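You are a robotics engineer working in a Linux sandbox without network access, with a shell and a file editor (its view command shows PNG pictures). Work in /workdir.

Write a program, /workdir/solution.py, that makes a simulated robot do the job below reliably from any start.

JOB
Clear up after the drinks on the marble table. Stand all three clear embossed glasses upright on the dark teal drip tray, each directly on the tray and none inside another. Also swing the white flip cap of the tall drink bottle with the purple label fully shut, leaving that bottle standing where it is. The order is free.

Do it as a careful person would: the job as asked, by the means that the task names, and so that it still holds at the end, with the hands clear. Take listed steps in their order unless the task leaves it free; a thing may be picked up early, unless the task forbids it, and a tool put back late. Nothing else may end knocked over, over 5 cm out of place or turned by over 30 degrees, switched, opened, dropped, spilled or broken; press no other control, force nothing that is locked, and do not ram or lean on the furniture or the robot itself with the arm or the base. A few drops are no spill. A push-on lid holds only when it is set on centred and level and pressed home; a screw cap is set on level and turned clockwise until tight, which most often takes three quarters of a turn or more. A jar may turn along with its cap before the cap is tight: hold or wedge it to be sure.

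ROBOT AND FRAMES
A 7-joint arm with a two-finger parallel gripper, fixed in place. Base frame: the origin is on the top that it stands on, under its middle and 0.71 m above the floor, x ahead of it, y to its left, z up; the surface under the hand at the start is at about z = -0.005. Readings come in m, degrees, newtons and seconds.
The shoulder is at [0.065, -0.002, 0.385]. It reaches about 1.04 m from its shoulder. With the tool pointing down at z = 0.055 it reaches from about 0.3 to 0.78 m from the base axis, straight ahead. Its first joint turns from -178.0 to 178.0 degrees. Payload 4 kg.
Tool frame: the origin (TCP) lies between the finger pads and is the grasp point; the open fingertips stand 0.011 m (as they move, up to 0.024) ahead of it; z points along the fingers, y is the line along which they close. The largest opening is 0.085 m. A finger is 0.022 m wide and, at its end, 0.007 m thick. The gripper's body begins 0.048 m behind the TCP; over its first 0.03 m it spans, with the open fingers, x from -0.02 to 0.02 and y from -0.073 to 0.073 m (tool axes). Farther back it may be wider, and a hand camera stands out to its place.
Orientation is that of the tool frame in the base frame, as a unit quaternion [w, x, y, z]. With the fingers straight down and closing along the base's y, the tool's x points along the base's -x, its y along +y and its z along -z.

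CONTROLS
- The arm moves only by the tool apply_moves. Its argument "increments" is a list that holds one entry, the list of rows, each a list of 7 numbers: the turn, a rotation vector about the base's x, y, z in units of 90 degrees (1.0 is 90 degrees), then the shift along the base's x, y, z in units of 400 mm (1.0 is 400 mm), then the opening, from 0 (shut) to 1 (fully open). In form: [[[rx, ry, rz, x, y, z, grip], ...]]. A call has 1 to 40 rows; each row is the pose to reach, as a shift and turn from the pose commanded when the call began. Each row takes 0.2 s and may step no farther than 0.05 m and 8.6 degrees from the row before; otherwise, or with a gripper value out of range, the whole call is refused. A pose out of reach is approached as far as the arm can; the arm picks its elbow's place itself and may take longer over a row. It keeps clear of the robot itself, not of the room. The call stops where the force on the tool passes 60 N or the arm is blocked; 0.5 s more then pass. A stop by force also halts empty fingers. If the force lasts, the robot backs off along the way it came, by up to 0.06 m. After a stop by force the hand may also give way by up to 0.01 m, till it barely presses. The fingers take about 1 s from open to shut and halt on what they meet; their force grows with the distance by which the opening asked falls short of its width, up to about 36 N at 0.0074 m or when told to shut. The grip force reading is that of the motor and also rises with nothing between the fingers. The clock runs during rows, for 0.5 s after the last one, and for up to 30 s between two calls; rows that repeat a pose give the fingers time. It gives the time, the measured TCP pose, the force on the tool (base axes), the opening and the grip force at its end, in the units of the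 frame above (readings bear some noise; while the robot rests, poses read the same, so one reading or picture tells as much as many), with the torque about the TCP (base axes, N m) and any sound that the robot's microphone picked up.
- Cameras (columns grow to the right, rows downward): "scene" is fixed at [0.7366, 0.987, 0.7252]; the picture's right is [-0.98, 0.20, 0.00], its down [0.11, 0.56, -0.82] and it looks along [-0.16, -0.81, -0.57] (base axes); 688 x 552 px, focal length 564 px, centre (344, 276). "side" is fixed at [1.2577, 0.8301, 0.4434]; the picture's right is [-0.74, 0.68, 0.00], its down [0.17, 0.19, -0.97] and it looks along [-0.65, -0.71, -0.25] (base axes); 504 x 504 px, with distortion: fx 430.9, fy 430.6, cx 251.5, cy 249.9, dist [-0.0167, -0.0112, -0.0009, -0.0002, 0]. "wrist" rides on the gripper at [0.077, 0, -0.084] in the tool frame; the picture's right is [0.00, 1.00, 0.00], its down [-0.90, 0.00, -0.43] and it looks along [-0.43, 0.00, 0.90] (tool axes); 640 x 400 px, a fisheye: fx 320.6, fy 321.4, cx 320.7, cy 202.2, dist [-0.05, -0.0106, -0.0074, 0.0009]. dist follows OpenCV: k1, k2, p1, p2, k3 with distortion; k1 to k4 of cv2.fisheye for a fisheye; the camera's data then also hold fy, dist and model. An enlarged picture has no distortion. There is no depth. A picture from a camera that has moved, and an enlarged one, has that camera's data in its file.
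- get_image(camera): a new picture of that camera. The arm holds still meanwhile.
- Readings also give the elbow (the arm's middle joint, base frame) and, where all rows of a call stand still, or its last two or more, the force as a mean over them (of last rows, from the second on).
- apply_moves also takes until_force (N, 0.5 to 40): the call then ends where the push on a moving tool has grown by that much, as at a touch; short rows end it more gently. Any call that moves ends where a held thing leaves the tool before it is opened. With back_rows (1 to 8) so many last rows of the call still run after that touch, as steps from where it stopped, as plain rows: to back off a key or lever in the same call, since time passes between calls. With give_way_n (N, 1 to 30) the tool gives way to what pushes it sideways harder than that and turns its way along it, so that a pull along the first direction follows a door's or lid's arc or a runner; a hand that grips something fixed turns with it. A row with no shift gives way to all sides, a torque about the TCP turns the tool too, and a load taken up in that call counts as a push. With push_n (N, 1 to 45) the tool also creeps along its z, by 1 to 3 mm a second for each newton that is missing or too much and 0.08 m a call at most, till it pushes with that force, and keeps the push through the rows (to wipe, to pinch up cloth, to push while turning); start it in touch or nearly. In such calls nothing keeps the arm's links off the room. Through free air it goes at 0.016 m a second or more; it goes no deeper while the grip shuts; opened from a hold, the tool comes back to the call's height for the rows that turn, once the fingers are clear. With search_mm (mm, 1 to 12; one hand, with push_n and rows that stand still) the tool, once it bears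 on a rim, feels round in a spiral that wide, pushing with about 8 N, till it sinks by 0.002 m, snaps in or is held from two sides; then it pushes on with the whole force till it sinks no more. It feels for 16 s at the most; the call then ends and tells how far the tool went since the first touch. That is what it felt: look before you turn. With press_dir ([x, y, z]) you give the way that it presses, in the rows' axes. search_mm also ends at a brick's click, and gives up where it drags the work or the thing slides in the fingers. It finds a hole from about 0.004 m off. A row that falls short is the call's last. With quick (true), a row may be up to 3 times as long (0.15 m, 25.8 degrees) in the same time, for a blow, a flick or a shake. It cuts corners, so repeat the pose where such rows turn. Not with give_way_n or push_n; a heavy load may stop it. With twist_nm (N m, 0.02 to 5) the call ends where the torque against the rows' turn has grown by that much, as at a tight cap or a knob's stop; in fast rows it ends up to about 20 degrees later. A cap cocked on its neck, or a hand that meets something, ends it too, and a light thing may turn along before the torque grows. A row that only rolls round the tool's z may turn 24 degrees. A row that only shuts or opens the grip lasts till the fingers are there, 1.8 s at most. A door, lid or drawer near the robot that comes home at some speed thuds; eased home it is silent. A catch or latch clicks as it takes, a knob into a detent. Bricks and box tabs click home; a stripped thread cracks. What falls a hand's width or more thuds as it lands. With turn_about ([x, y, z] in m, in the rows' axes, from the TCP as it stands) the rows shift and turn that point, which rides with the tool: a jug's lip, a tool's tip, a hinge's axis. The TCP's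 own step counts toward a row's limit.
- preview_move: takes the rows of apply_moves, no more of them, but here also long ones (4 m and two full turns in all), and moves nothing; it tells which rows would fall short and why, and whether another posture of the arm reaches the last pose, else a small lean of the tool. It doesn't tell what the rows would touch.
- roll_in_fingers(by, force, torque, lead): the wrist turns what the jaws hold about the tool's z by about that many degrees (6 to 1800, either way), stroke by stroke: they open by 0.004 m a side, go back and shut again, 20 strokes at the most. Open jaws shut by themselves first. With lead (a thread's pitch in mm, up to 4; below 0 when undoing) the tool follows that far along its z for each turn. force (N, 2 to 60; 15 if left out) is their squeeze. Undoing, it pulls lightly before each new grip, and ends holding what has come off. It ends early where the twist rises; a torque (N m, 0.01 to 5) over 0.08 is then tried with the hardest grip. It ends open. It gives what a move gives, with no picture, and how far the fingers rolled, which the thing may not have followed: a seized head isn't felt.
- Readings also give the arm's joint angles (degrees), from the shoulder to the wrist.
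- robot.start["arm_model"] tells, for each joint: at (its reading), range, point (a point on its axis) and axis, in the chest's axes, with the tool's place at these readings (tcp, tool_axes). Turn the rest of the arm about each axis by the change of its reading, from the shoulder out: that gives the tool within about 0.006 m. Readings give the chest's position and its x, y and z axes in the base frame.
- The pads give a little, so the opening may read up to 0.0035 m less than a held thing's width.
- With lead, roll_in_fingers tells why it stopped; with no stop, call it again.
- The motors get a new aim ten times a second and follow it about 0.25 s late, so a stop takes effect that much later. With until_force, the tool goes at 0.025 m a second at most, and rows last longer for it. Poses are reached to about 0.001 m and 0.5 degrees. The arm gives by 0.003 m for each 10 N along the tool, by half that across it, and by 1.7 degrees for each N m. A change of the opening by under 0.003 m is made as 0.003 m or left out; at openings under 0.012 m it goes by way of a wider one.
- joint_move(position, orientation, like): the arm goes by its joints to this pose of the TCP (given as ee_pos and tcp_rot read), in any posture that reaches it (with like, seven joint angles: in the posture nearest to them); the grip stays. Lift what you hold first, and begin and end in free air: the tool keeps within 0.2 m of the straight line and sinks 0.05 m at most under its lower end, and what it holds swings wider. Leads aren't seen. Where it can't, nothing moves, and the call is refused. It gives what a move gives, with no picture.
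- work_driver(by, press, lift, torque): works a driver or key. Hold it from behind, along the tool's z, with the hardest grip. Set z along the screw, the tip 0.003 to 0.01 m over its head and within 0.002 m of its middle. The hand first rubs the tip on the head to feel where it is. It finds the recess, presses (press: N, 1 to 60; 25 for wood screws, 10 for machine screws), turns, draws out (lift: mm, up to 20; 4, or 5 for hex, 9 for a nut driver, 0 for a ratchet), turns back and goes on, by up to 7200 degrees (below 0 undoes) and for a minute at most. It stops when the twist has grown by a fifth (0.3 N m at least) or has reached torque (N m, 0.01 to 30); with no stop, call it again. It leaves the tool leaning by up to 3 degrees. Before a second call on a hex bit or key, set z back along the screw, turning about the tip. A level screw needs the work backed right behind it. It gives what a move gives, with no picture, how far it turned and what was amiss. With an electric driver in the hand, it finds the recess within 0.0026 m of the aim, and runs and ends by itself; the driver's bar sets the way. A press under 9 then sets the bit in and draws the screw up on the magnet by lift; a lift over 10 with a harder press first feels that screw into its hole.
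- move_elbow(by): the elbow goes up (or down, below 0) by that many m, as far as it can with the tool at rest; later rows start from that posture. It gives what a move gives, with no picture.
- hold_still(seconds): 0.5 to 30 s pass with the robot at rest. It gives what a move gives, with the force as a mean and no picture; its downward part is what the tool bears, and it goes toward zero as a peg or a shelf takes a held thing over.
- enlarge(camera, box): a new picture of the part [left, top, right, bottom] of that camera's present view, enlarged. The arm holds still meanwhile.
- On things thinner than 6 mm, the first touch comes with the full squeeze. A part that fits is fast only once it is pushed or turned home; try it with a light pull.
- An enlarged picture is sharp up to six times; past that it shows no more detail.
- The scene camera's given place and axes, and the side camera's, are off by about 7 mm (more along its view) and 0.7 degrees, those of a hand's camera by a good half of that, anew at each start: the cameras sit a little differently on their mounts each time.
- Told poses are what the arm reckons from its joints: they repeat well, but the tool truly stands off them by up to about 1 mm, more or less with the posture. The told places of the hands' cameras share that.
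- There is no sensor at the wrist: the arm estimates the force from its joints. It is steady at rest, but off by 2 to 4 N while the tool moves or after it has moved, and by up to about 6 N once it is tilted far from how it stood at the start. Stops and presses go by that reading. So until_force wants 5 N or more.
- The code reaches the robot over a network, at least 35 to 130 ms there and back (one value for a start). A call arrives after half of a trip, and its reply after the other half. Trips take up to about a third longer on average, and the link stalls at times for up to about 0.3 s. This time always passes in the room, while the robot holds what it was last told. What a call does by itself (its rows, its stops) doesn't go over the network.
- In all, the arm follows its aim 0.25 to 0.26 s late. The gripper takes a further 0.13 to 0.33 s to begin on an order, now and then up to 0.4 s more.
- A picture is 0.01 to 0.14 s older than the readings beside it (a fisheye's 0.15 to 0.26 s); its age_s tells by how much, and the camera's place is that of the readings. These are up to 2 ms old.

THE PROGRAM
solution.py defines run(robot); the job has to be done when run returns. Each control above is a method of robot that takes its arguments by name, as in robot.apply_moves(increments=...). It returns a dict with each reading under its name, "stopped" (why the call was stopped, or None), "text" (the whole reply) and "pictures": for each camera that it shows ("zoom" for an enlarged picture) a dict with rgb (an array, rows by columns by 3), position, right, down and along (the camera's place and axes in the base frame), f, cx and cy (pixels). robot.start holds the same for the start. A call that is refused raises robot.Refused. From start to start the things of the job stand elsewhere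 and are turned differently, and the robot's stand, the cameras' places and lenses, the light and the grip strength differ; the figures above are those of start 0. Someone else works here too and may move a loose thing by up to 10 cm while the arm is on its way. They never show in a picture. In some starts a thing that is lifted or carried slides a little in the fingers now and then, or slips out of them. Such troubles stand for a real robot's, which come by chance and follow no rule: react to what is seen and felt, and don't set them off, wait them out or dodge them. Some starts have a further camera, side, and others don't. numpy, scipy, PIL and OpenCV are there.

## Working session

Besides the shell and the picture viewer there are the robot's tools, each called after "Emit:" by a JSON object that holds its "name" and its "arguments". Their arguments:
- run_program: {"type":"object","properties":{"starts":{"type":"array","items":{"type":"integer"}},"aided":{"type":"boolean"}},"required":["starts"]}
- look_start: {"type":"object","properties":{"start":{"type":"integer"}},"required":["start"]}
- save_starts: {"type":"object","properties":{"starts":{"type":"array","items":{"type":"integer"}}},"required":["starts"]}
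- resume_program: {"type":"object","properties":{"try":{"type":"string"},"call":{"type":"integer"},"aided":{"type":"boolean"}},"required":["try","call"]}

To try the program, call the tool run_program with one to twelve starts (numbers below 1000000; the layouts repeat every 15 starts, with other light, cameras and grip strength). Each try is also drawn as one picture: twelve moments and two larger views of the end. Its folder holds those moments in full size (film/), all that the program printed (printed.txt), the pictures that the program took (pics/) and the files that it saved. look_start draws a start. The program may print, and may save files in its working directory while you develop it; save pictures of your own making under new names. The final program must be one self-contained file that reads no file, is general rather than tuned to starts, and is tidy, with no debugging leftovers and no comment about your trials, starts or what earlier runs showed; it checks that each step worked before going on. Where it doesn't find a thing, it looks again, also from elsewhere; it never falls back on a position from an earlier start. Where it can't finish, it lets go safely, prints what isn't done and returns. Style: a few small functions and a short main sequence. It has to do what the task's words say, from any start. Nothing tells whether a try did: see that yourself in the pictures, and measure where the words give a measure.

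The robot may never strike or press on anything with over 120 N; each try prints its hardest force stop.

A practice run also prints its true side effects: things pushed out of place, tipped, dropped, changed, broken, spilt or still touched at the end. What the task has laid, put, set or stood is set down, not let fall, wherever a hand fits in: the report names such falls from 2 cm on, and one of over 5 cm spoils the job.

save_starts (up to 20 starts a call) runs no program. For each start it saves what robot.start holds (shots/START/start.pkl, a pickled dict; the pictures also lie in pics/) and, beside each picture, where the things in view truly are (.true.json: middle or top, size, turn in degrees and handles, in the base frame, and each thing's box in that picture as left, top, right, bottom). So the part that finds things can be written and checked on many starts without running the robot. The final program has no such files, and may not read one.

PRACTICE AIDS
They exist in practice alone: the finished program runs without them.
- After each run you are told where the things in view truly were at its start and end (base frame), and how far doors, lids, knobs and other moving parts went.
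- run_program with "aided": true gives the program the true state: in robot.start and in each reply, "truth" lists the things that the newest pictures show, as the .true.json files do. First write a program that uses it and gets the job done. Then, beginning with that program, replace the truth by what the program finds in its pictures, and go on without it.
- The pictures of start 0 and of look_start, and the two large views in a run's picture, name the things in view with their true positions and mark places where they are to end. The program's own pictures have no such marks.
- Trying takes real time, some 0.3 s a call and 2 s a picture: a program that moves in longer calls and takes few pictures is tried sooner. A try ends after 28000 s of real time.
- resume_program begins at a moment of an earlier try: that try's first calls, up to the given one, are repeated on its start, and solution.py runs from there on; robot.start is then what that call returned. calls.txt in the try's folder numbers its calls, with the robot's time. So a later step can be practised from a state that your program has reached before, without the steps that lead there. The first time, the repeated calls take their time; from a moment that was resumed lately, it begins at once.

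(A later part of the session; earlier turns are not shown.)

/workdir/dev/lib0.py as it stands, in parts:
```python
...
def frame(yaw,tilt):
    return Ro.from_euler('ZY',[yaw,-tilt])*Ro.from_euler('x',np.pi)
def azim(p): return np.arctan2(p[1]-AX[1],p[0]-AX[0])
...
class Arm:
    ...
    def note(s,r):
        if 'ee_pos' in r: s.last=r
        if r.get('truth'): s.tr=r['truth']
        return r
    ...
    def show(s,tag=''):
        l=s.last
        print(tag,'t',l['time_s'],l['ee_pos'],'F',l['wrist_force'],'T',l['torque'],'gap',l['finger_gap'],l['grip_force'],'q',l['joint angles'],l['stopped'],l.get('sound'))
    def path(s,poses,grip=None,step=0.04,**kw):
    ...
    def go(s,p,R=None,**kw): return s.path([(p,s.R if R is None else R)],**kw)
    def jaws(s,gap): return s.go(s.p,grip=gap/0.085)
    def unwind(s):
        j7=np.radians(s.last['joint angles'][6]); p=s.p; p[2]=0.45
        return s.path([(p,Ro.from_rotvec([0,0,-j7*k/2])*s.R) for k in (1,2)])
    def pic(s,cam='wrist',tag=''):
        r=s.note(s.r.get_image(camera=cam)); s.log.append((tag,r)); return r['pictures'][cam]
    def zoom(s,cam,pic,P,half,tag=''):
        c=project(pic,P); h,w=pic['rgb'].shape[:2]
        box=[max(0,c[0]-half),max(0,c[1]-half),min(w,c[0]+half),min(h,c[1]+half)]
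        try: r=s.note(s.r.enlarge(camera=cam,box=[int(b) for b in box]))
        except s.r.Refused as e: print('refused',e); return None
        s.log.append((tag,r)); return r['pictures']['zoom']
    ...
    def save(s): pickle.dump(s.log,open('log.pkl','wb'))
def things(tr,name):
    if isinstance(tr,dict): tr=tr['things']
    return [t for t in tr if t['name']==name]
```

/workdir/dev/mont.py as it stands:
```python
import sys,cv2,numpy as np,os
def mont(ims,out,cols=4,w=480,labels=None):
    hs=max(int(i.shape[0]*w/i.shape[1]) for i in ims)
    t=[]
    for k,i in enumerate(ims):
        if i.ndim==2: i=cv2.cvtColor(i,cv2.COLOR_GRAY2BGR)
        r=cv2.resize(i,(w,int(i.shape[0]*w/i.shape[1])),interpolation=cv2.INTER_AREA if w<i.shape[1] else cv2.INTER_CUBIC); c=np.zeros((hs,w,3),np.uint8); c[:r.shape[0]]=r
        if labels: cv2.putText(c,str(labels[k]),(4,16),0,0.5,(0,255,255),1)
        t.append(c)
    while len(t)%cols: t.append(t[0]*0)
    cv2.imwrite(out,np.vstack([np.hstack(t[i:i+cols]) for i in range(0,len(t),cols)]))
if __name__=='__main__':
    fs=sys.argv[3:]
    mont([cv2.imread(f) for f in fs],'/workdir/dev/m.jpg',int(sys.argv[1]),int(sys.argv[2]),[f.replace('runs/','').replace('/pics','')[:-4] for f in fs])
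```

View /workdir/dev/m.jpg

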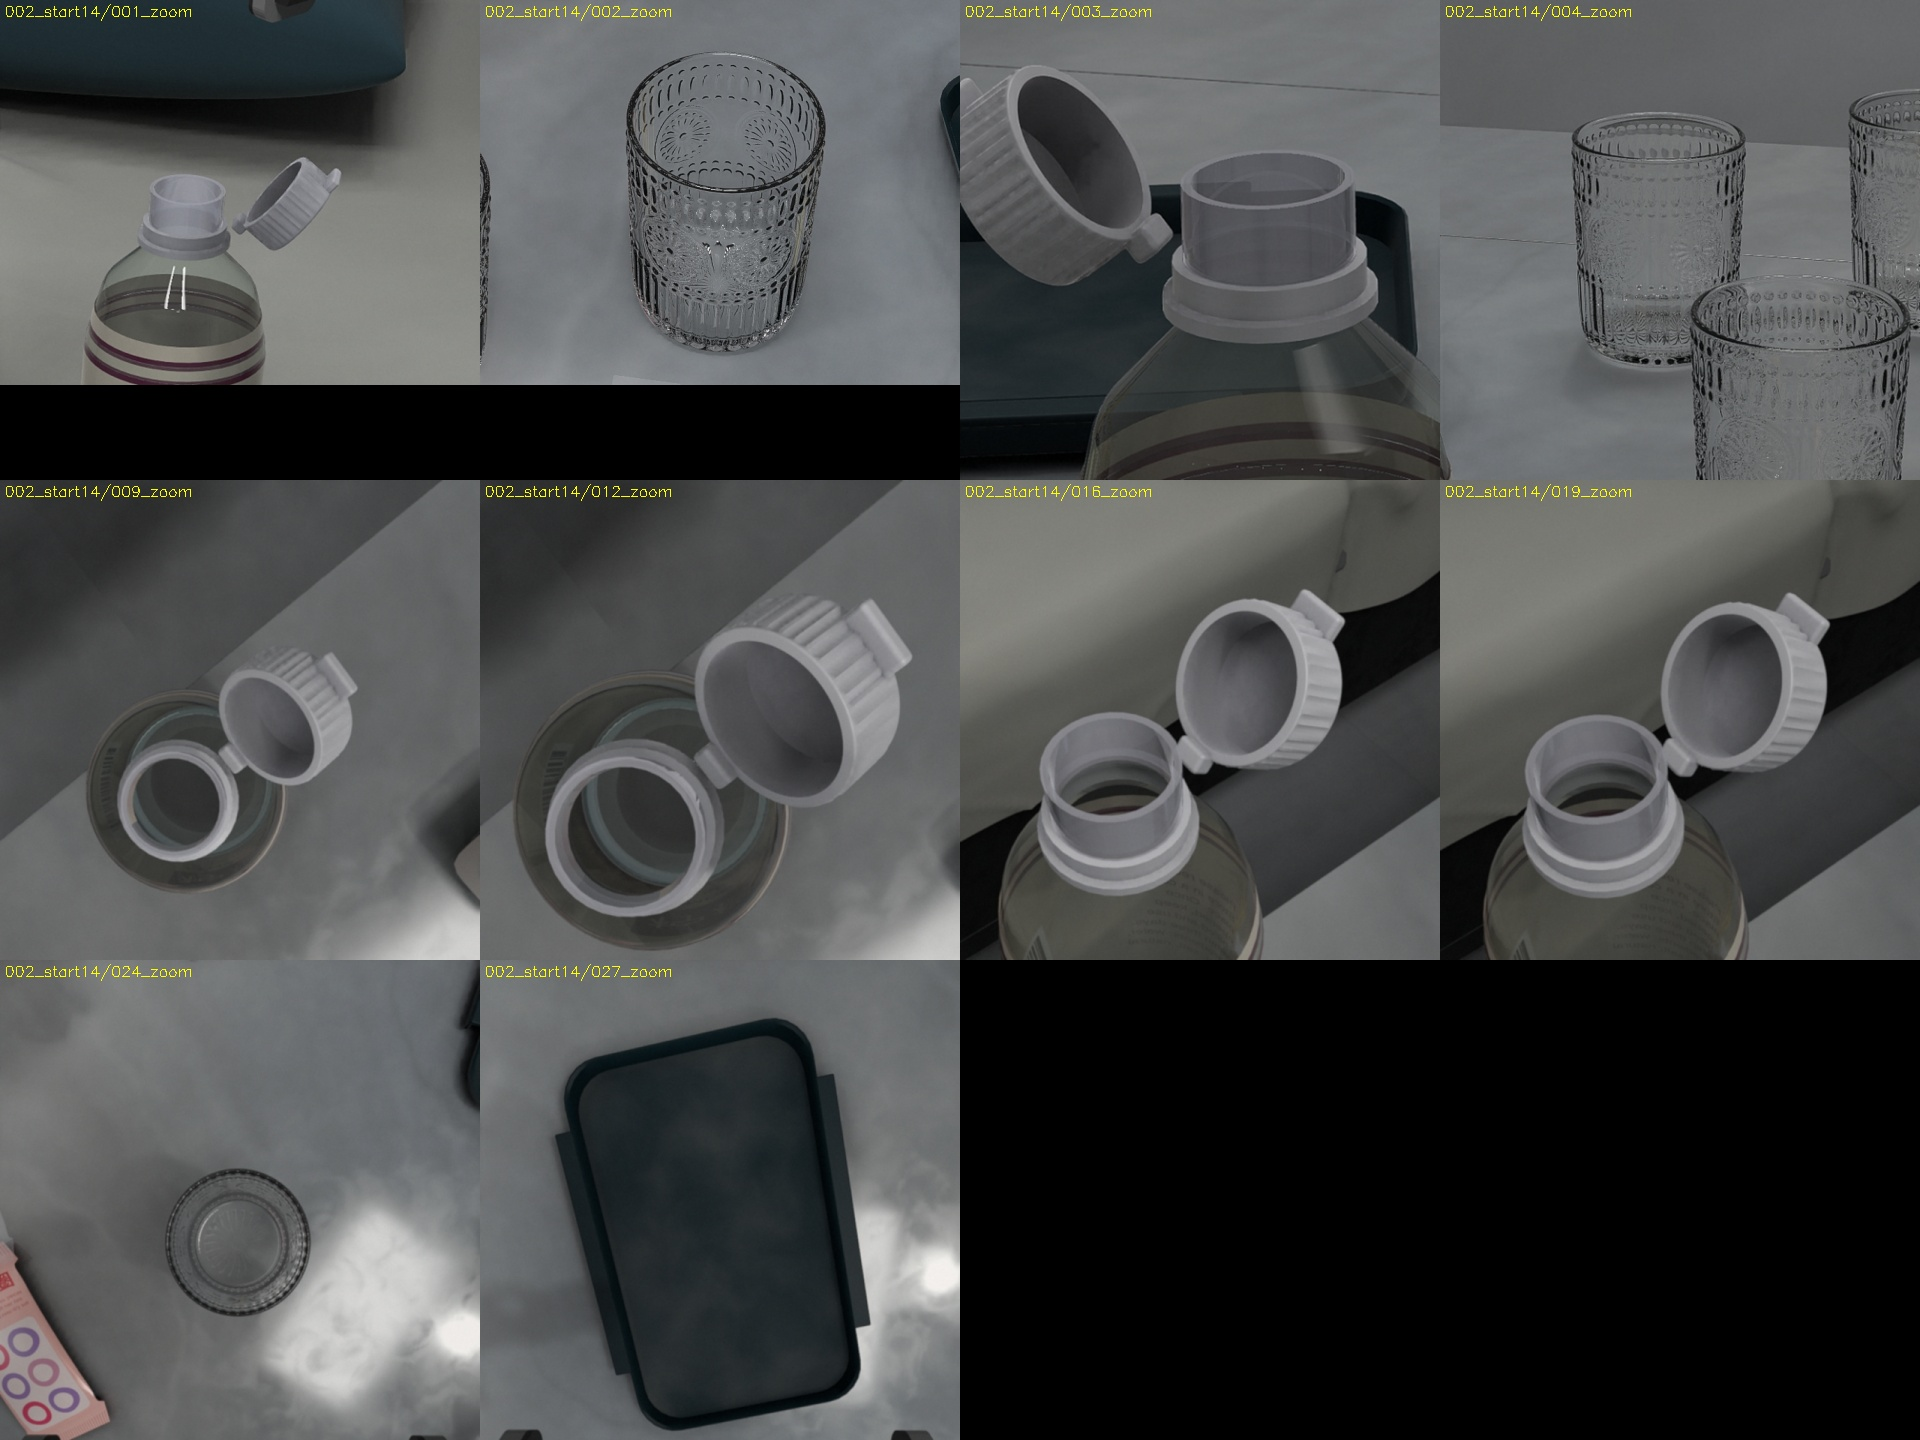

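```bash
cd /workdir; cat > dev/e2.py <<'E'
def st(a):
    c=things(a.tr,'bottle flip cap'); b=things(a.tr,'drink bottle')
    print('   ',a.last['ee_pos'],a.last['wrist_force'],[(t['now'],t['pivot']) for t in c],[(t['centre'],t['tilt'],t['yaw']) for t in b],a.last['stopped'],[l for l in a.last['text'].split('\n') if 'sound' in l.lower() or 'click' in l])
def run(robot):
    a=Arm(robot)
    cap=things(a.tr,'bottle flip cap')[0]; gl=things(a.tr,'embossed glass'); tray=things(a.tr,'drip tray')[0]
    P=np.array(cap['pivot']); s=np.cross(cap['axis'],Z); s/=np.linalg.norm(s); print(s)
    a.unwind()
    R=frame(np.arctan2(s[1],s[0])+np.pi/2,0)
    a.go(P+s*0.055+Z*0.12,R,grip=0)
    tip=0.024
    a.go(P+s*0.055+Z*(0.012+tip)); st(a)
    side=robot.start['pictures']['scene']
    for k,th in enumerate([128,120,110,100,90,75,60,45,30,15]):
        t=np.radians(th); A=-np.cos(t)*s+np.sin(t)*Z; B=np.sin(t)*s+np.cos(t)*Z
        c=P+0.041*A+0.016*B-Z*0.011 if th>=90 else P+0.030*A+0.016*B
        a.go(c+s*0.007+Z*tip,step=0.004); st(a)
        if k%2==0: a.zoom('scene',side,P,50); st(a)
    p=P-s*0.0235; p[2]=a.p[2]
    a.go(p,step=0.004); st(a)
    for i in range(3):
        r=a.go(a.p-Z*0.012,until_force=8); st(a); print(r['text'])
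        a.zoom('scene',side,P,50); st(a)
    a.go(a.p+Z*0.1); a.zoom('scene',side,P,50); st(a)
    g=np.array(gl[2]['centre']); yaw=azim(g); R=frame(yaw,0); p=g+R.apply([0,0.039,0]); p[2]=0.104-0.006
    a.go(p+Z*0.15,R,grip=0.4); a.go(p); a.show(); a.zoom('scene',side,g+Z*0.03,90); a.pic()
    a.jaws(0); a.show(); a.zoom('scene',side,g+Z*0.03,90); print(things(a.tr,'embossed glass')[2])
    a.note(robot.hold_still(seconds=1)); a.show()
    a.go(p+Z*0.03); a.show(); a.zoom('scene',side,g+Z*0.03,90); a.pic();print(things(a.tr,'embossed glass')[2])
    a.note(robot.hold_still(seconds=3)); a.show();print(things(a.tr,'embossed glass')[2])
    a.go(p-Z*0.01,until_force=6); a.show();print(things(a.tr,'embossed glass')[2])
    a.jaws(0.02); a.show();print(things(a.tr,'embossed glass')[2])
    a.go(p+Z*0.1);a.pic()
    a.save()
E
cat dev/lib0.py dev/e2.py > solution.py
```

```text
(no output)
```

Emit:
{"name": "run_program", "arguments": {"starts": [14], "aided": true}}

```text
start 14: the program ran to its end; ended at 43 s after 42 calls; force stops 0; side effects: none; picture: runs/003_start14/film.png
truly, at the start (base frame, m): embossed glass middle [0.114, -0.255, 0.052], turned -81.0 degrees; drip tray middle [0.471, -0.408, 0.007], turned -33.0 degrees; embossed glass middle [0.247, -0.307, 0.052], turned 106.0 degrees; embossed glass middle [0.359, -0.093, 0.052], turned -70.0 degrees; bottle flip cap middle [0.673, 0.001, 0.21], turned to 128.0 degrees (shut 0.0, open 150.0); drink bottle middle [0.647, 0.033, 0.106], turned -50.0 degrees; empty cake cup middle [0.611, -0.125, 0.018], turned -45.0 degrees; desiccant sachet middle [0.658, -0.15, 0.004]; cotton pad middle [0.456, 0.14, 0.01], turned -94.0 degrees; cotton pad bag middle [0.457, 0.142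, 0.008]; cotton pad middle [0.456, 0.142, 0.007], turned -94.0 degrees; cotton pad middle [0.456, 0.146, 0.003], turned -94.0 degrees; glass rack middle [0.748, -0.292, 0.114], turned -50.0 degrees
truly, at the end (base frame, m): embossed glass middle [0.114, -0.255, 0.052], turned -81.0 degrees; drip tray middle [0.471, -0.408, 0.007], turned -33.0 degrees; embossed glass middle [0.247, -0.307, 0.052], turned 106.0 degrees; embossed glass middle [0.357, -0.098, 0.052], turned -70.0 degrees; bottle flip cap middle [0.647, 0.032, 0.213], turned to 6.2 degrees (shut 0.0, open 150.0); hair tie packet middle [0.328, 0.101, 0.008]; empty cake cup middle [0.611, -0.125, 0.018], turned -45.0 degrees; cotton pad middle [0.456, 0.14, 0.01], turned -94.0 degrees; cotton pad bag middle [0.457, 0.142, 0.008]; cotton pad middle [0.456, 0.142, 0.007], turned -94.0 degrees; cotton pad middle [0.456, 0.146, 0.003], turned -94.0 degrees; drink bottle middle [0.647, 0.032, 0.106], turned -50.0 degrees; desiccant sachet middle [0.658, -0.15, 0.004]; tissue sheet middle [0.393, 0.245, 0.054], its own corners [[0.376, 0.288, 0.0], [0.374, 0.287, 0.107], [0.36, 0.217, 0.108], [0.361, 0.219, 0.0]], 6% lying open; tissue roll middle [0.376, 0.248, 0.057], turned -50.0 degrees; tissue sheet middle [0.367, 0.259, 0.054], its own corners [[0.361, 0.219, 0.0], [0.359, 0.218, 0.108], [0.407, 0.26, 0.11], [0.407, 0.256, 0.002]], 6% lying open
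truly, parts that move: bottle flip cap turns from 0 (shut) to 150 (open) degrees: 128 at the start, 5.9 to 128 on the way, 6.2 at the end; left table drawer slides from 0 (shut) to 440 (open) mm: 0 at the start, 0 to 0 on the way, 0 at the end
.0, 0.0, 0.0001], [0.0, 1.0, 0.0], [-0.0001, 0.0, 1.0]]
stopped in row 1: the force on the tool changed by as much as was asked; the commanded pose now lies on the row's line, as far along as the tool got
    [0.6458, 0.0353, 0.242] [-0.1, -0.3, 2.3] [(5.9, [0.661, 0.017, 0.2])] [([0.648, 0.032, 0.106], 0, -50.0)] stopped in row 1: the force on the tool changed by as much as was asked; the commanded pose now lies on the row's line, as far along as the tool got []
    [0.6448, 0.0351, 0.3415] [0.8, 0.0, -0.6] [(6.2, [0.66, 0.017, 0.2])] [([0.647, 0.032, 0.106], 0, -50.0)] None []
 t 30.6 [0.3478, -0.13, 0.0977] F [-0.5, -1.7, -0.1] T [0.29, 0.24, 0.04] gap 0.034 0.2 q [-20.4, 38.0, 5.3, 131.7, -16.1, 11.0, 23.3] None None
 t 32.2 [0.3479, -0.1288, 0.0995] F [1.7, -0.4, 3.7] T [0.51, 0.31, 0.04] gap 0.0049 21.3 q [-22.0, 37.6, 4.0, 131.6, -16.1, 11.3, 24.0] None None
{'name': 'embossed glass', 'centre': [0.358, -0.093, 0.052], 'size': [0.083, 0.083, 0.104], 'yaw': -70.0, 'tilt': 1, 'foot_top_z': [-0.001, 0.106]}
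 t 33.8 [0.3479, -0.1289, 0.0995] F [1.7, -0.4, 3.7] T [0.51, 0.31, 0.05] gap 0.0049 20.8 q [-22.0, 37.7, 4.0, 131.6, -16.1, 11.3, 24.0] None None
 t 34.6 [0.3473, -0.1302, 0.127] F [0.3, -0.2, -3.8] T [-0.25, 0.21, -0.05] gap 0.0049 21.0 q [-18.1, 32.8, 8.3, 131.3, -14.7, 16.7, 22.0] None None
{'name': 'embossed glass', 'centre': [0.357, -0.096, 0.078], 'size': [0.083, 0.083, 0.104], 'yaw': -70.0, 'tilt': 4, 'foot_top_z': [0.022, 0.134]}
 t 38.3 [0.3471, -0.1307, 0.1261] F [-0.2, -0.2, -2.5] T [-0.12, 0.26, -0.11] gap 0.0049 21.1 q [-18.9, 32.9, 7.7, 131.4, -14.9, 16.3, 22.5] None None
{'name': 'embossed glass', 'centre': [0.357, -0.096, 0.078], 'size': [0.083, 0.083, 0.104], 'yaw': -70.0, 'tilt': 4, 'foot_top_z': [0.022, 0.133]}
 t 40.3 [0.3476, -0.1307, 0.1011] F [-1.5, -1.8, -0.8] T [0.13, -0.12, 0.2] gap 0.0049 21.2 q [-21.3, 37.3, 4.8, 131.8, -15.9, 11.4, 23.6] stopped in row 1: the force on the tool changed by as much as was asked; the commanded pose now lies on the row's line, as far along as the tool got None
{'name': 'embossed glass', 'centre': [0.358, -0.096, 0.053], 'size': [0.083, 0.083, 0.104], 'yaw': -70.0, 'tilt': 3, 'foot_top_z': [-0.002, 0.108]}
 t 41.5 [0.3476, -0.1307, 0.1011] F [-1.3, -2.2, -0.1] T [0.09, -0.17, 0.17] gap 0.02 0.0 q [-21.3, 37.3, 4.8, 131.7, -15.9, 11.4, 23.6] None None
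{'name': 'embossed glass', 'centre': [0.357, -0.098, 0.052], 'size': [0.083, 0.083, 0.104], 'yaw': -70.0, 'tilt': 0, 'foot_top_z': [0.0, 0.104]}
```

```bash
cd /workdir; grep -v -E "^(chest|elbow|joint|tcp_rot|torque|finger_gap|grip_force|time_s|ee_pos)" runs/003_start14/printed.txt | cut -c1-170 | head -40; python3 dev/mont.py 5 380 runs/003_start14/pics/*zoom.png runs/003_start14/pics/0[1-9]*wrist.png
```

```text
[ 0.6392015 -0.7690393  0.       ]
    [0.6954, -0.0251, 0.2366] [0.1, 0.4, -0.5] [(128.0, [0.66, 0.017, 0.2])] [([0.647, 0.033, 0.106], 0, -50.0)] None []
    [0.6885, -0.0174, 0.2348] [-0.7, -1.3, 0.0] [(127.8, [0.658, 0.02, 0.201])] [([0.646, 0.034, 0.107], 1, -50.0)] None []
    [0.6885, -0.0174, 0.2348] [-0.7, -1.3, 0.0] [(127.7, [0.658, 0.02, 0.201])] [([0.646, 0.034, 0.107], 1, -50.0)] None []
    [0.6861, -0.0152, 0.2406] [0.6, -2.1, 0.0] [(116.6, [0.658, 0.019, 0.201])] [([0.647, 0.033, 0.106], 1, -50.0)] None []
    [0.6837, -0.0105, 0.2457] [-0.9, -2.1, -0.6] [(104.2, [0.66, 0.017, 0.2])] [([0.647, 0.033, 0.106], 0, -50.0)] None []
    [0.6837, -0.0105, 0.2457] [-0.9, -2.1, -0.6] [(104.2, [0.66, 0.017, 0.2])] [([0.647, 0.033, 0.106], 0, -50.0)] None []
    [0.6784, -0.0064, 0.2512] [0.8, -0.6, -0.6] [(93.9, [0.66, 0.017, 0.2])] [([0.647, 0.033, 0.106], 0, -50.0)] None []
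    [0.6741, -0.0, 0.2535] [-0.7, -1.4, 0.0] [(83.3, [0.66, 0.017, 0.2])] [([0.647, 0.033, 0.106], 0, -50.0)] None []
    [0.6741, -0.0, 0.2535] [-0.7, -1.4, 0.0] [(83.3, [0.66, 0.017, 0.2])] [([0.647, 0.033, 0.106], 0, -50.0)] None []
    [0.6701, 0.005, 0.2575] [-0.9, 0.3, 0.0] [(74.8, [0.66, 0.017, 0.2])] [([0.647, 0.033, 0.106], 0, -50.0)] None []
    [0.6638, 0.0131, 0.2574] [-0.2, -2.2, -0.5] [(61.4, [0.66, 0.017, 0.2])] [([0.647, 0.033, 0.106], 0, -50.0)] None []
    [0.6638, 0.0131, 0.2574] [-0.2, -2.2, -0.5] [(61.4, [0.66, 0.017, 0.2])] [([0.647, 0.033, 0.106], 0, -50.0)] None []
    [0.6575, 0.0191, 0.2575] [-0.8, -2.0, -0.1] [(50.5, [0.66, 0.017, 0.2])] [([0.647, 0.033, 0.106], 0, -50.0)] None []
    [0.6536, 0.0256, 0.2524] [0.8, -1.7, 0.7] [(34.1, [0.66, 0.017, 0.2])] [([0.647, 0.033, 0.106], 0, -50.0)] None []
    [0.6536, 0.0256, 0.2524] [0.8, -1.7, 0.7] [(34.1, [0.66, 0.017, 0.2])] [([0.647, 0.033, 0.106], 0, -50.0)] None []
    [0.6483, 0.0306, 0.247] [-0.3, -1.4, -0.9] [(17.6, [0.66, 0.017, 0.2])] [([0.647, 0.033, 0.106], 0, -50.0)] None []
    [0.6453, 0.0352, 0.2473] [0.0, -2.2, 0.1] [(14.9, [0.66, 0.017, 0.2])] [([0.647, 0.033, 0.106], 0, -50.0)] None []
    [0.6456, 0.0355, 0.242] [-0.2, 0.4, 1.5] [(6.0, [0.661, 0.017, 0.2])] [([0.648, 0.032, 0.106], 0, -50.0)] stopped in row 1: the force on the tool changed by as much a
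wrist_force: [-0.2, 0.4, 1.5]
stopped in row 1: the force on the tool changed by as much as was asked; the commanded pose now lies on the row's line, as far along as the tool got
    [0.6456, 0.0355, 0.242] [-0.2, 0.4, 1.5] [(6.0, [0.661, 0.017, 0.2])] [([0.648, 0.032, 0.106], 0, -50.0)] stopped in row 1: the force on the tool changed by as much a
    [0.6452, 0.0352, 0.2419] [0.8, -0.5, 2.9] [(5.9, [0.66, 0.017, 0.2])] [([0.647, 0.032, 0.106], 0, -50.0)] stopped in row 1: the force on the tool changed by as much a
wrist_force: [0.8, -0.5, 2.9]
stopped in row 1: the force on the tool changed by as much as was asked; the commanded pose now lies on the row's line, as far along as the tool got
    [0.6452, 0.0352, 0.2419] [0.8, -0.5, 2.9] [(5.9, [0.66, 0.017, 0.2])] [([0.647, 0.032, 0.106], 0, -50.0)] stopped in row 1: the force on the tool changed by as much a
    [0.6458, 0.0353, 0.242] [-0.1, -0.3, 2.3] [(5.9, [0.661, 0.017, 0.2])] [([0.648, 0.032, 0.106], 0, -50.0)] stopped in row 1: the force on the tool changed by as much 
wrist_force: [-0.1, -0.3, 2.3]
stopped in row 1: the force on the tool changed by as much as was asked; the commanded pose now lies on the row's line, as far along as the tool got
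    [0.6458, 0.0353, 0.242] [-0.1, -0.3, 2.3] [(5.9, [0.661, 0.017, 0.2])] [([0.648, 0.032, 0.106], 0, -50.0)] stopped in row 1: the force on the tool changed by as much 
    [0.6448, 0.0351, 0.3415] [0.8, 0.0, -0.6] [(6.2, [0.66, 0.017, 0.2])] [([0.647, 0.032, 0.106], 0, -50.0)] None []
 t 30.6 [0.3478, -0.13, 0.0977] F [-0.5, -1.7, -0.1] T [0.29, 0.24, 0.04] gap 0.034 0.2 q [-20.4, 38.0, 5.3, 131.7, -16.1, 11.0, 23.3] None None
 t 32.2 [0.3479, -0.1288, 0.0995] F [1.7, -0.4, 3.7] T [0.51, 0.31, 0.04] gap 0.0049 21.3 q [-22.0, 37.6, 4.0, 131.6, -16.1, 11.3, 24.0] None None
{'name': 'embossed glass', 'centre': [0.358, -0.093, 0.052], 'size': [0.083, 0.083, 0.104], 'yaw': -70.0, 'tilt': 1, 'foot_top_z': [-0.001, 0.106]}
 t 33.8 [0.3479, -0.1289, 0.0995] F [1.7, -0.4, 3.7] T [0.51, 0.31, 0.05] gap 0.0049 20.8 q [-22.0, 37.7, 4.0, 131.6, -16.1, 11.3, 24.0] None None
 t 34.6 [0.3473, -0.1302, 0.127] F [0.3, -0.2, -3.8] T [-0.25, 0.21, -0.05] gap 0.0049 21.0 q [-18.1, 32.8, 8.3, 131.3, -14.7, 16.7, 22.0] None None
{'name': 'embossed glass', 'centre': [0.357, -0.096, 0.078], 'size': [0.083, 0.083, 0.104], 'yaw': -70.0, 'tilt': 4, 'foot_top_z': [0.022, 0.134]}
 t 38.3 [0.3471, -0.1307, 0.1261] F [-0.2, -0.2, -2.5] T [-0.12, 0.26, -0.11] gap 0.0049 21.1 q [-18.9, 32.9, 7.7, 131.4, -14.9, 16.3, 22.5] None None
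{'name': 'embossed glass', 'centre': [0.357, -0.096, 0.078], 'size': [0.083, 0.083, 0.104], 'yaw': -70.0, 'tilt': 4, 'foot_top_z': [0.022, 0.133]}
 t 40.3 [0.3476, -0.1307, 0.1011] F [-1.5, -1.8, -0.8] T [0.13, -0.12, 0.2] gap 0.0049 21.2 q [-21.3, 37.3, 4.8, 131.8, -15.9, 11.4, 23.6] stopped in row 1: the force on 
```

View /workdir/dev/m.jpg

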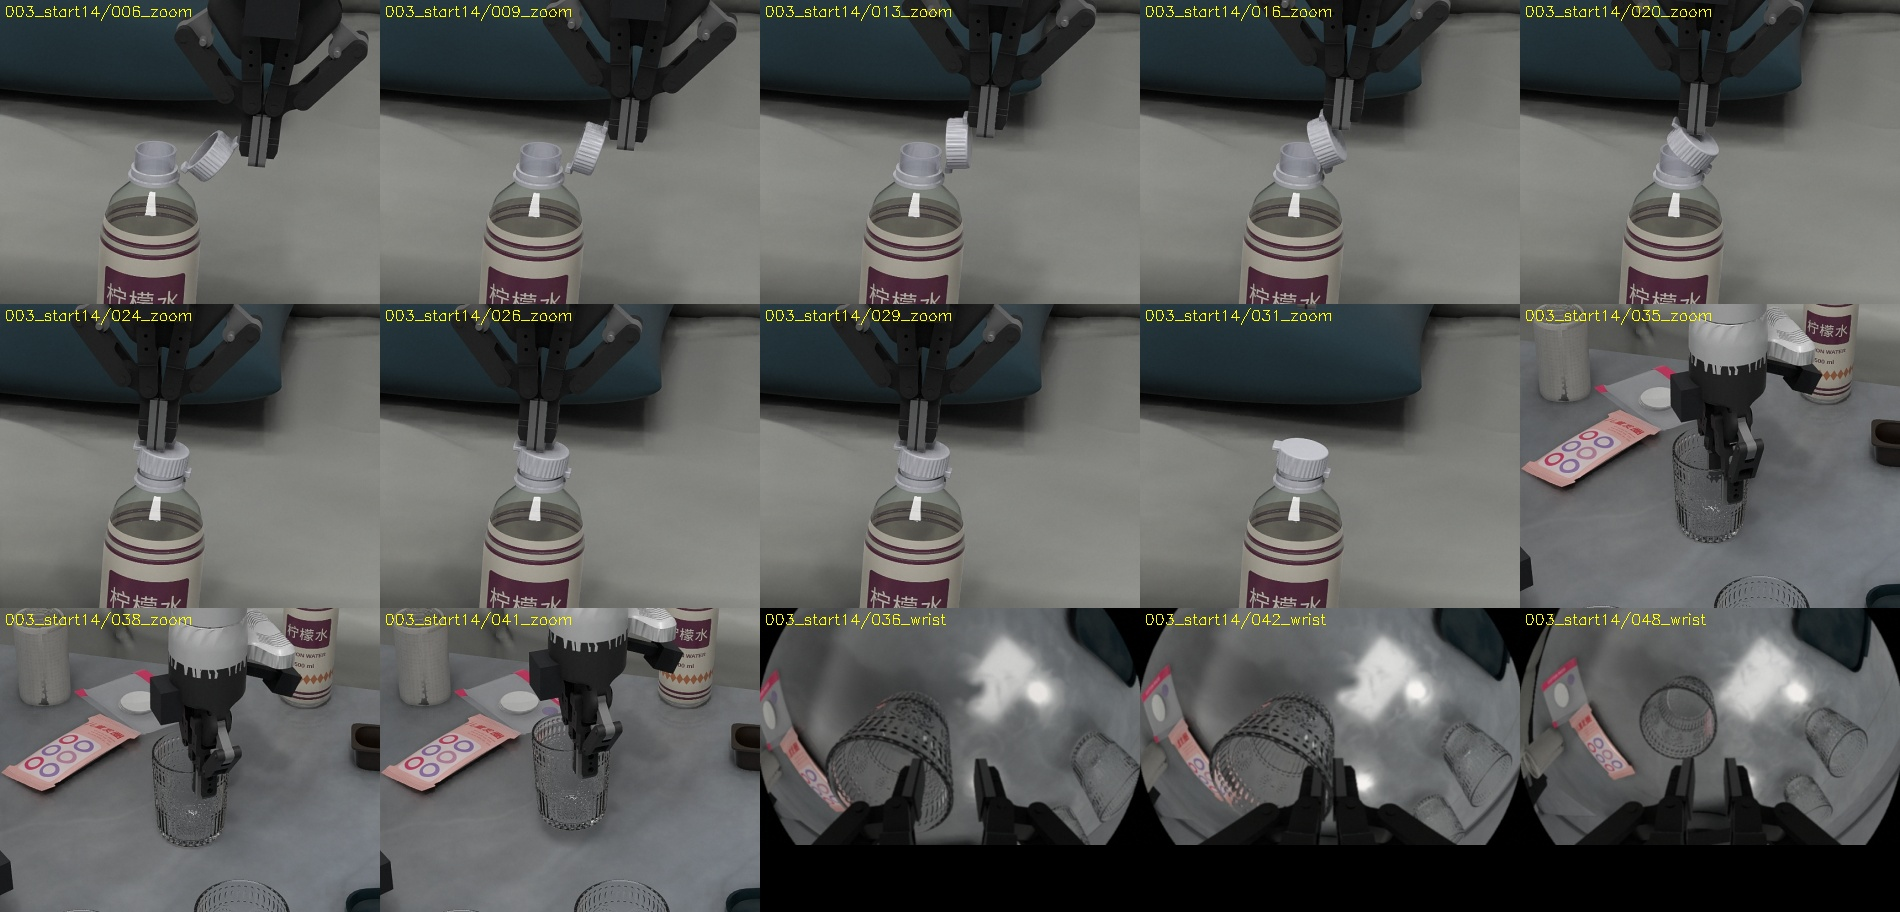

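```bash
cd /workdir; sed -n 17,30p runs/003_start14/calls.txt; cat > dev/e3.py <<'E'
def extra(a): return [l[:100] for l in a.last['text'].split('\n') if not l.startswith(('chest','elbow','joint','tcp_rot','torque','finger_gap','grip_force','time_s','ee_pos','wrist_f'))]
def st(a):
    c=things(a.tr,'bottle flip cap'); b=things(a.tr,'drink bottle')
    print('   ',a.last['ee_pos'],a.last['wrist_force'],[(t['now'],t['pivot']) for t in c],[(t['centre'],t['tilt'],t['yaw']) for t in b],extra(a))
def sg(a,tag):
    g=things(a.tr,'embossed glass')[2]; l=a.last
    print('  ',tag,l['ee_pos'],l['wrist_force'],l['finger_gap'],l['grip_force'],g['centre'],g['tilt'],g['foot_top_z'],extra(a)); return np.array(g['centre'])
def run(robot):
    a=Arm(robot); a.grip=0; st(a)
    side=a.pic('scene'); P=np.array([0.66,0.017,0.2])
    p=a.p
    for k in range(1,12):
        a.go(p-Z*(0.004+0.0015*k)); st(a)
        if a.last['wrist_force'][2]>35: break
    a.go(a.p+Z*0.1); a.zoom('scene',side,P,30); st(a)
    for tilt,depth,dest in ((0,0.006,[0.55,-0.2]),(20,0.006,None),(30,0.006,None),(45,0.006,None),(30,-0.003,None),(45,0.012,None)):
        g=np.array(things(a.tr,'embossed glass')[2]['centre']); print('tilt',tilt,depth)
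        yaw=azim(g); R=Ro.from_euler('ZXY',[yaw,np.radians(4),-np.radians(tilt)])*Ro.from_euler('x',np.pi)
        p=g+frame(yaw,0).apply([0,0.0385,0]); p[2]=0.104-depth
        a.go(p+Z*0.1,R,grip=0.3); a.go(p,R); sg(a,'down')
        a.jaws(0); sg(a,'shut')
        a.go(p+Z*0.03,R); sg(a,'up'); a.zoom('scene',side,g+Z*0.03,70); a.pic()
        if dest: p[:2]+=dest-g[:2]; a.go(p+Z*0.03,R)
        else: a.path([(p+[-0.1,0,0.03],R),(p+Z*0.03,R)])
        sg(a,'moved')
        a.go(p,R,step=0.005); sg(a,'set')
        a.jaws(0.02); sg(a,'open')
        a.go(p+Z*0.1,R); sg(a,'away')
    a.save()
E
cat dev/lib0.py dev/e3.py > solution.py
```

```text
17 19.3 s enlarge
18 20.5 s apply_moves
19 21.4 s apply_moves
20 22.8 s apply_moves
21 22.9 s enlarge
22 24.1 s apply_moves
23 24.2 s enlarge
24 25.4 s apply_moves
25 25.4 s enlarge
26 26.6 s apply_moves
27 26.7 s enlarge
28 29.2 s apply_moves
29 30.6 s apply_moves
30 30.7 s enlarge
```

Emit:
{"name": "resume_program", "arguments": {"try": "003_start14", "call": 19, "aided": true}}

```text
start 14: the program ran to its end; ended at 104 s after 71 calls; force stops 0; side effects: none; picture: runs/004_start14/film.png
truly, at the start (base frame, m): embossed glass middle [0.114, -0.255, 0.052], turned -81.0 degrees; drip tray middle [0.471, -0.408, 0.007], turned -33.0 degrees; embossed glass middle [0.247, -0.307, 0.052], turned 106.0 degrees; embossed glass middle [0.359, -0.093, 0.052], turned -70.0 degrees; bottle flip cap middle [0.673, 0.001, 0.21], turned to 128.0 degrees (shut 0.0, open 150.0); drink bottle middle [0.647, 0.033, 0.106], turned -50.0 degrees; empty cake cup middle [0.611, -0.125, 0.018], turned -45.0 degrees; desiccant sachet middle [0.658, -0.15, 0.004]; cotton pad middle [0.456, 0.14, 0.01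], turned -94.0 degrees; cotton pad bag middle [0.457, 0.142, 0.008]; cotton pad middle [0.456, 0.142, 0.007], turned -94.0 degrees; cotton pad middle [0.456, 0.146, 0.003], turned -94.0 degrees; glass rack middle [0.748, -0.292, 0.114], turned -50.0 degrees
truly, at the end (base frame, m): embossed glass middle [0.114, -0.255, 0.052], turned -81.0 degrees; drip tray middle [0.471, -0.408, 0.007], turned -33.0 degrees; embossed glass middle [0.247, -0.307, 0.052], turned 106.0 degrees; embossed glass middle [0.586, -0.215, 0.052], turned -113.0 degrees; bottle flip cap middle [0.647, 0.033, 0.211], turned to -0.0 degrees (shut 0.0, open 150.0); empty cake cup middle [0.611, -0.125, 0.018], turned -45.0 degrees; desiccant sachet middle [0.658, -0.15, 0.004]; glass rack middle [0.748, -0.292, 0.114], turned -50.0 degrees; drink bottle middle [0.647, 0.032, 0.106], turned -50.0 degrees; folded paper middle [0.693, -0.561, 0.006], its own corners [[0.651, -0.631, 0.0], [0.727, -0.556, 0.0], [0.684, -0.527, 0.0], [0.646, -0.628, 0.0]], 100% lying open; tea box flap middle [0.887, -0.511, 0.278], turned to 79.9 degrees (shut 0.0, open 160.0); cotton pad middle [0.456, 0.14, 0.01], turned -94.0 degrees; cotton pad bag middle [0.457, 0.142, 0.008]; cotton pad middle [0.456, 0.142, 0.007], turned -94.0 degrees; cotton pad middle [0.456, 0.146, 0.003], turned -94.0 degrees
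truly, parts that move: bottle flip cap turns from 0 (shut) to 150 (open) degrees: 128 at the start, -0 to 128 on the way, -0 at the end; left table drawer slides from 0 (shut) to 440 (open) mm: 0 at the start, 0 to 0 on the way, 0 at the end; tea box flap turns from 0 (shut) to 160 (open) degrees: 79.9 at the start, 79.9 to 79.9 on the way, 79.9 at the end
1928] [0.8, -0.2, 0.1] 0.0205 0.0 [0.568, -0.208, 0.052] 0 [0.0, 0.104] []
tilt 45 0.006
   down [0.5536, -0.2435, 0.0988] [0.3, 0.4, 0.2] 0.0251 0.0 [0.568, -0.208, 0.052] 0 [0.0, 0.104] []
   shut [0.553, -0.2438, 0.0996] [-0.4, 0.2, 1.9] 0.0092 22.2 [0.57, -0.21, 0.053] 2 [-0.001, 0.106] ['mean force: [-0.16, 0.15, 1.47]']
   up [0.5532, -0.2434, 0.1274] [1.5, -0.7, -3.2] 0.0089 22.0 [0.571, -0.21, 0.08] 1 [0.027, 0.133] []
   moved [0.5539, -0.244, 0.1279] [-0.2, -0.3, -2.9] 0.0089 22.3 [0.572, -0.211, 0.081] 1 [0.027, 0.134] []
   set [0.5538, -0.2435, 0.0997] [-0.4, -0.7, 2.9] 0.0089 22.7 [0.572, -0.21, 0.053] 1 [-0.001, 0.106] []
   open [0.5538, -0.2433, 0.0997] [-0.6, -0.5, 0.6] 0.0205 0.0 [0.573, -0.21, 0.052] 0 [0.0, 0.104] ['mean force: [-0.29, -0.62, 0.32]']
   away [0.5531, -0.2433, 0.1966] [0.4, -1.1, 0.2] 0.0205 0.1 [0.573, -0.21, 0.052] 0 [0.0, 0.104] []
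tilt 30 -0.003
   down [0.5589, -0.2445, 0.1077] [0.9, 0.0, 1.8] 0.0251 0.0 [0.573, -0.21, 0.052] 0 [0.0, 0.104] []
   shut [0.5587, -0.2443, 0.1073] [0.8, 0.6, 1.9] 0.0065 22.2 [0.578, -0.209, 0.053] 2 [-0.001, 0.106] ['mean force: [0.85, 0.21, 1.8]']
   up [0.5588, -0.2457, 0.1375] [1.4, -0.5, -3.0] 0.0065 22.3 [0.578, -0.211, 0.083] 2 [0.029, 0.136] []
   moved [0.5586, -0.246, 0.1372] [-0.8, -0.1, -2.5] 0.0065 23.5 [0.578, -0.211, 0.083] 2 [0.029, 0.136] []
   set [0.5579, -0.2455, 0.1074] [0.9, 0.2, -1.1] 0.0065 22.6 [0.577, -0.211, 0.053] 2 [-0.001, 0.106] []
   open [0.5578, -0.2455, 0.1074] [0.7, 1.0, 1.7] 0.02 0.0 [0.577, -0.209, 0.052] 0 [0.0, 0.104] ['mean force: [0.73, 0.68, 1.24]']
   away [0.5576, -0.2461, 0.205] [0.7, 0.3, -0.5] 0.02 0.1 [0.577, -0.209, 0.052] 0 [0.0, 0.104] []
tilt 45 0.012
   down [0.5633, -0.245, 0.0931] [1.1, 0.3, 6.0] 0.0251 0.4 [0.577, -0.209, 0.052] 1 [-0.001, 0.105] []
   shut [0.563, -0.2443, 0.093] [0.5, 1.4, 5.6] 0.0132 22.7 [0.576, -0.211, 0.053] 3 [-0.002, 0.108] ['mean force: [0.99, 0.96, 5.65]']
   up [0.5624, -0.2464, 0.1218] [0.1, -0.1, -1.4] 0.0105 23.1 [0.581, -0.214, 0.08] 6 [0.024, 0.137] []
   moved [0.5629, -0.2436, 0.1218] [1.3, -0.1, -3.1] 0.0105 22.4 [0.581, -0.211, 0.08] 5 [0.024, 0.137] []
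   set [0.5631, -0.2453, 0.0956] [0.0, -0.5, 4.6] 0.0105 22.9 [0.581, -0.213, 0.055] 6 [-0.002, 0.111] []
   open [0.5633, -0.2454, 0.0967] [1.2, -0.8, 1.8] 0.0205 0.0 [0.584, -0.214, 0.053] 2 [-0.001, 0.107] ['mean force: [0.86, -0.88, 0.39]']
   away [0.5613, -0.2441, 0.1877] [1.1, -1.5, -0.5] 0.02 0.0 [0.586, -0.215, 0.052] 0 [0.0, 0.104] []
```

```bash
cd /workdir; head -38 runs/004_start14/printed.txt | sed "s/\['mean.*//" | cut -c1-170 ; python3 dev/mont.py 7 270 runs/004_start14/pics/*zoom.png runs/004_start14/pics/0[1-9]*wrist.png
```

```text
    [0.6453, 0.0352, 0.2472] [0.0, -2.2, 0.1] [(14.9, [0.66, 0.017, 0.2])] [([0.647, 0.033, 0.106], 0, -50.0)] []
    [0.645, 0.0354, 0.2421] [0.0, 0.5, 0.8] [(6.1, [0.66, 0.017, 0.2])] [([0.647, 0.032, 0.106], 0, -50.0)] []
    [0.6458, 0.0349, 0.2421] [-1.2, 0.4, 2.0] [(5.9, [0.661, 0.017, 0.2])] [([0.648, 0.032, 0.106], 0, -50.0)] []
    [0.6454, 0.0353, 0.2416] [-0.7, -0.5, 7.9] [(5.2, [0.66, 0.017, 0.2])] [([0.648, 0.032, 0.106], 0, -50.0)] []
    [0.6464, 0.0354, 0.2414] [-1.7, -1.0, 14.6] [(4.5, [0.662, 0.017, 0.2])] [([0.648, 0.032, 0.106], 1, -50.0)] []
    [0.6464, 0.036, 0.2393] [-4.0, 0.1, 18.5] [(-0.0, [0.662, 0.017, 0.2])] [([0.649, 0.032, 0.107], 1, -50.0)] ['heard: click']
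    [0.6457, 0.0354, 0.2391] [-2.8, 0.1, 25.9] [(-0.0, [0.662, 0.016, 0.2])] [([0.648, 0.032, 0.107], 1, -50.0)] []
    [0.6461, 0.0354, 0.2393] [-3.7, 1.1, 34.4] [(-0.0, [0.663, 0.016, 0.2])] [([0.649, 0.032, 0.107], 1, -50.0)] []
    [0.6474, 0.0359, 0.2395] [-6.7, 1.4, 45.2] [(-0.0, [0.664, 0.016, 0.2])] [([0.649, 0.032, 0.107], 1, -50.0)] []
    [0.6409, 0.0334, 0.3066] [-2.2, 0.7, -0.4] [(-0.0, [0.66, 0.017, 0.2])] [([0.647, 0.032, 0.106], 0, -50.0)] []
tilt 0 0.006
   down [0.3466, -0.1298, 0.0975] [-0.8, -0.4, 0.1] 0.0259 0.1 [0.359, -0.093, 0.052] 0 [0.0, 0.104] []
   shut [0.347, -0.13, 0.0978] [0.5, 0.2, 0.0] 0.0049 20.8 [0.358, -0.093, 0.052] 0 [0.0, 0.104] 
   up [0.3472, -0.1297, 0.1284] [-0.6, 0.2, -2.8] 0.0049 20.8 [0.358, -0.092, 0.083] 0 [0.03, 0.135] []
   moved [0.5381, -0.2377, 0.1276] [-2.3, 0.1, -3.4] 0.0049 20.9 [0.55, -0.2, 0.082] 1 [0.029, 0.135] []
   set [0.5387, -0.2357, 0.0978] [-1.8, -0.5, -3.2] 0.0049 21.5 [0.55, -0.198, 0.052] 1 [0.0, 0.105] []
   open [0.5391, -0.2362, 0.0978] [-0.6, -0.2, -1.0] 0.02 0.0 [0.551, -0.199, 0.052] 0 [0.0, 0.104] 
   away [0.5384, -0.2369, 0.1982] [-0.6, -2.1, -0.9] 0.02 0.0 [0.551, -0.199, 0.052] 0 [0.0, 0.104] []
tilt 20 0.006
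   down [0.5364, -0.2349, 0.0972] [1.7, 0.0, 0.0] 0.0259 0.1 [0.551, -0.199, 0.052] 0 [0.0, 0.104] []
   shut [0.5362, -0.2346, 0.0973] [0.9, 1.1, -0.2] 0.0065 22.9 [0.554, -0.2, 0.053] 2 [-0.001, 0.107] 
   up [0.5362, -0.2347, 0.1282] [0.3, 0.1, -1.8] 0.0065 22.4 [0.555, -0.2, 0.084] 2 [0.03, 0.138] []
   moved [0.5366, -0.2348, 0.1283] [-0.4, -0.7, -2.9] 0.0059 22.7 [0.557, -0.2, 0.083] 4 [0.028, 0.138] []
   set [0.5367, -0.2354, 0.099] [0.7, 0.0, 0.7] 0.0059 22.1 [0.557, -0.201, 0.054] 4 [-0.001, 0.108] []
   open [0.5364, -0.235, 0.0977] [0.1, -1.0, -0.1] 0.02 0.0 [0.559, -0.202, 0.052] 0 [0.0, 0.104] 
   away [0.5369, -0.2347, 0.1993] [0.2, 0.5, 0.2] 0.02 0.1 [0.559, -0.202, 0.052] 0 [0.0, 0.104] []
tilt 30 0.006
   down [0.5448, -0.2374, 0.0974] [1.3, 0.5, 0.4] 0.0259 0.1 [0.559, -0.202, 0.052] 0 [0.0, 0.104] []
   shut [0.5444, -0.2376, 0.0973] [0.8, 0.3, -0.7] 0.0073 22.9 [0.561, -0.203, 0.053] 1 [-0.001, 0.106] 
   up [0.545, -0.2373, 0.1288] [0.4, 0.1, -1.7] 0.0073 22.6 [0.563, -0.203, 0.083] 2 [0.029, 0.136] []
   moved [0.5446, -0.2382, 0.1276] [-0.5, 0.7, -2.2] 0.0065 22.4 [0.566, -0.204, 0.079] 4 [0.024, 0.134] []
   set [0.5442, -0.2387, 0.1025] [-2.1, -1.2, 6.5] 0.0067 22.5 [0.565, -0.205, 0.054] 4 [-0.001, 0.109] []
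   open [0.5443, -0.2391, 0.1027] [0.7, -0.2, 1.0] 0.0205 0.1 [0.568, -0.208, 0.052] 0 [0.0, 0.104] 
   away [0.5446, -0.2365, 0.1928] [0.8, -0.2, 0.1] 0.0205 0.0 [0.568, -0.208, 0.052] 0 [0.0, 0.104] []
tilt 45 0.006
   down [0.5536, -0.2435, 0.0988] [0.3, 0.4, 0.2] 0.0251 0.0 [0.568, -0.208, 0.052] 0 [0.0, 0.104] []
   shut [0.553, -0.2438, 0.0996] [-0.4, 0.2, 1.9] 0.0092 22.2 [0.57, -0.21, 0.053] 2 [-0.001, 0.106] 
   up [0.5532, -0.2434, 0.1274] [1.5, -0.7, -3.2] 0.0089 22.0 [0.571, -0.21, 0.08] 1 [0.027, 0.133] []
```

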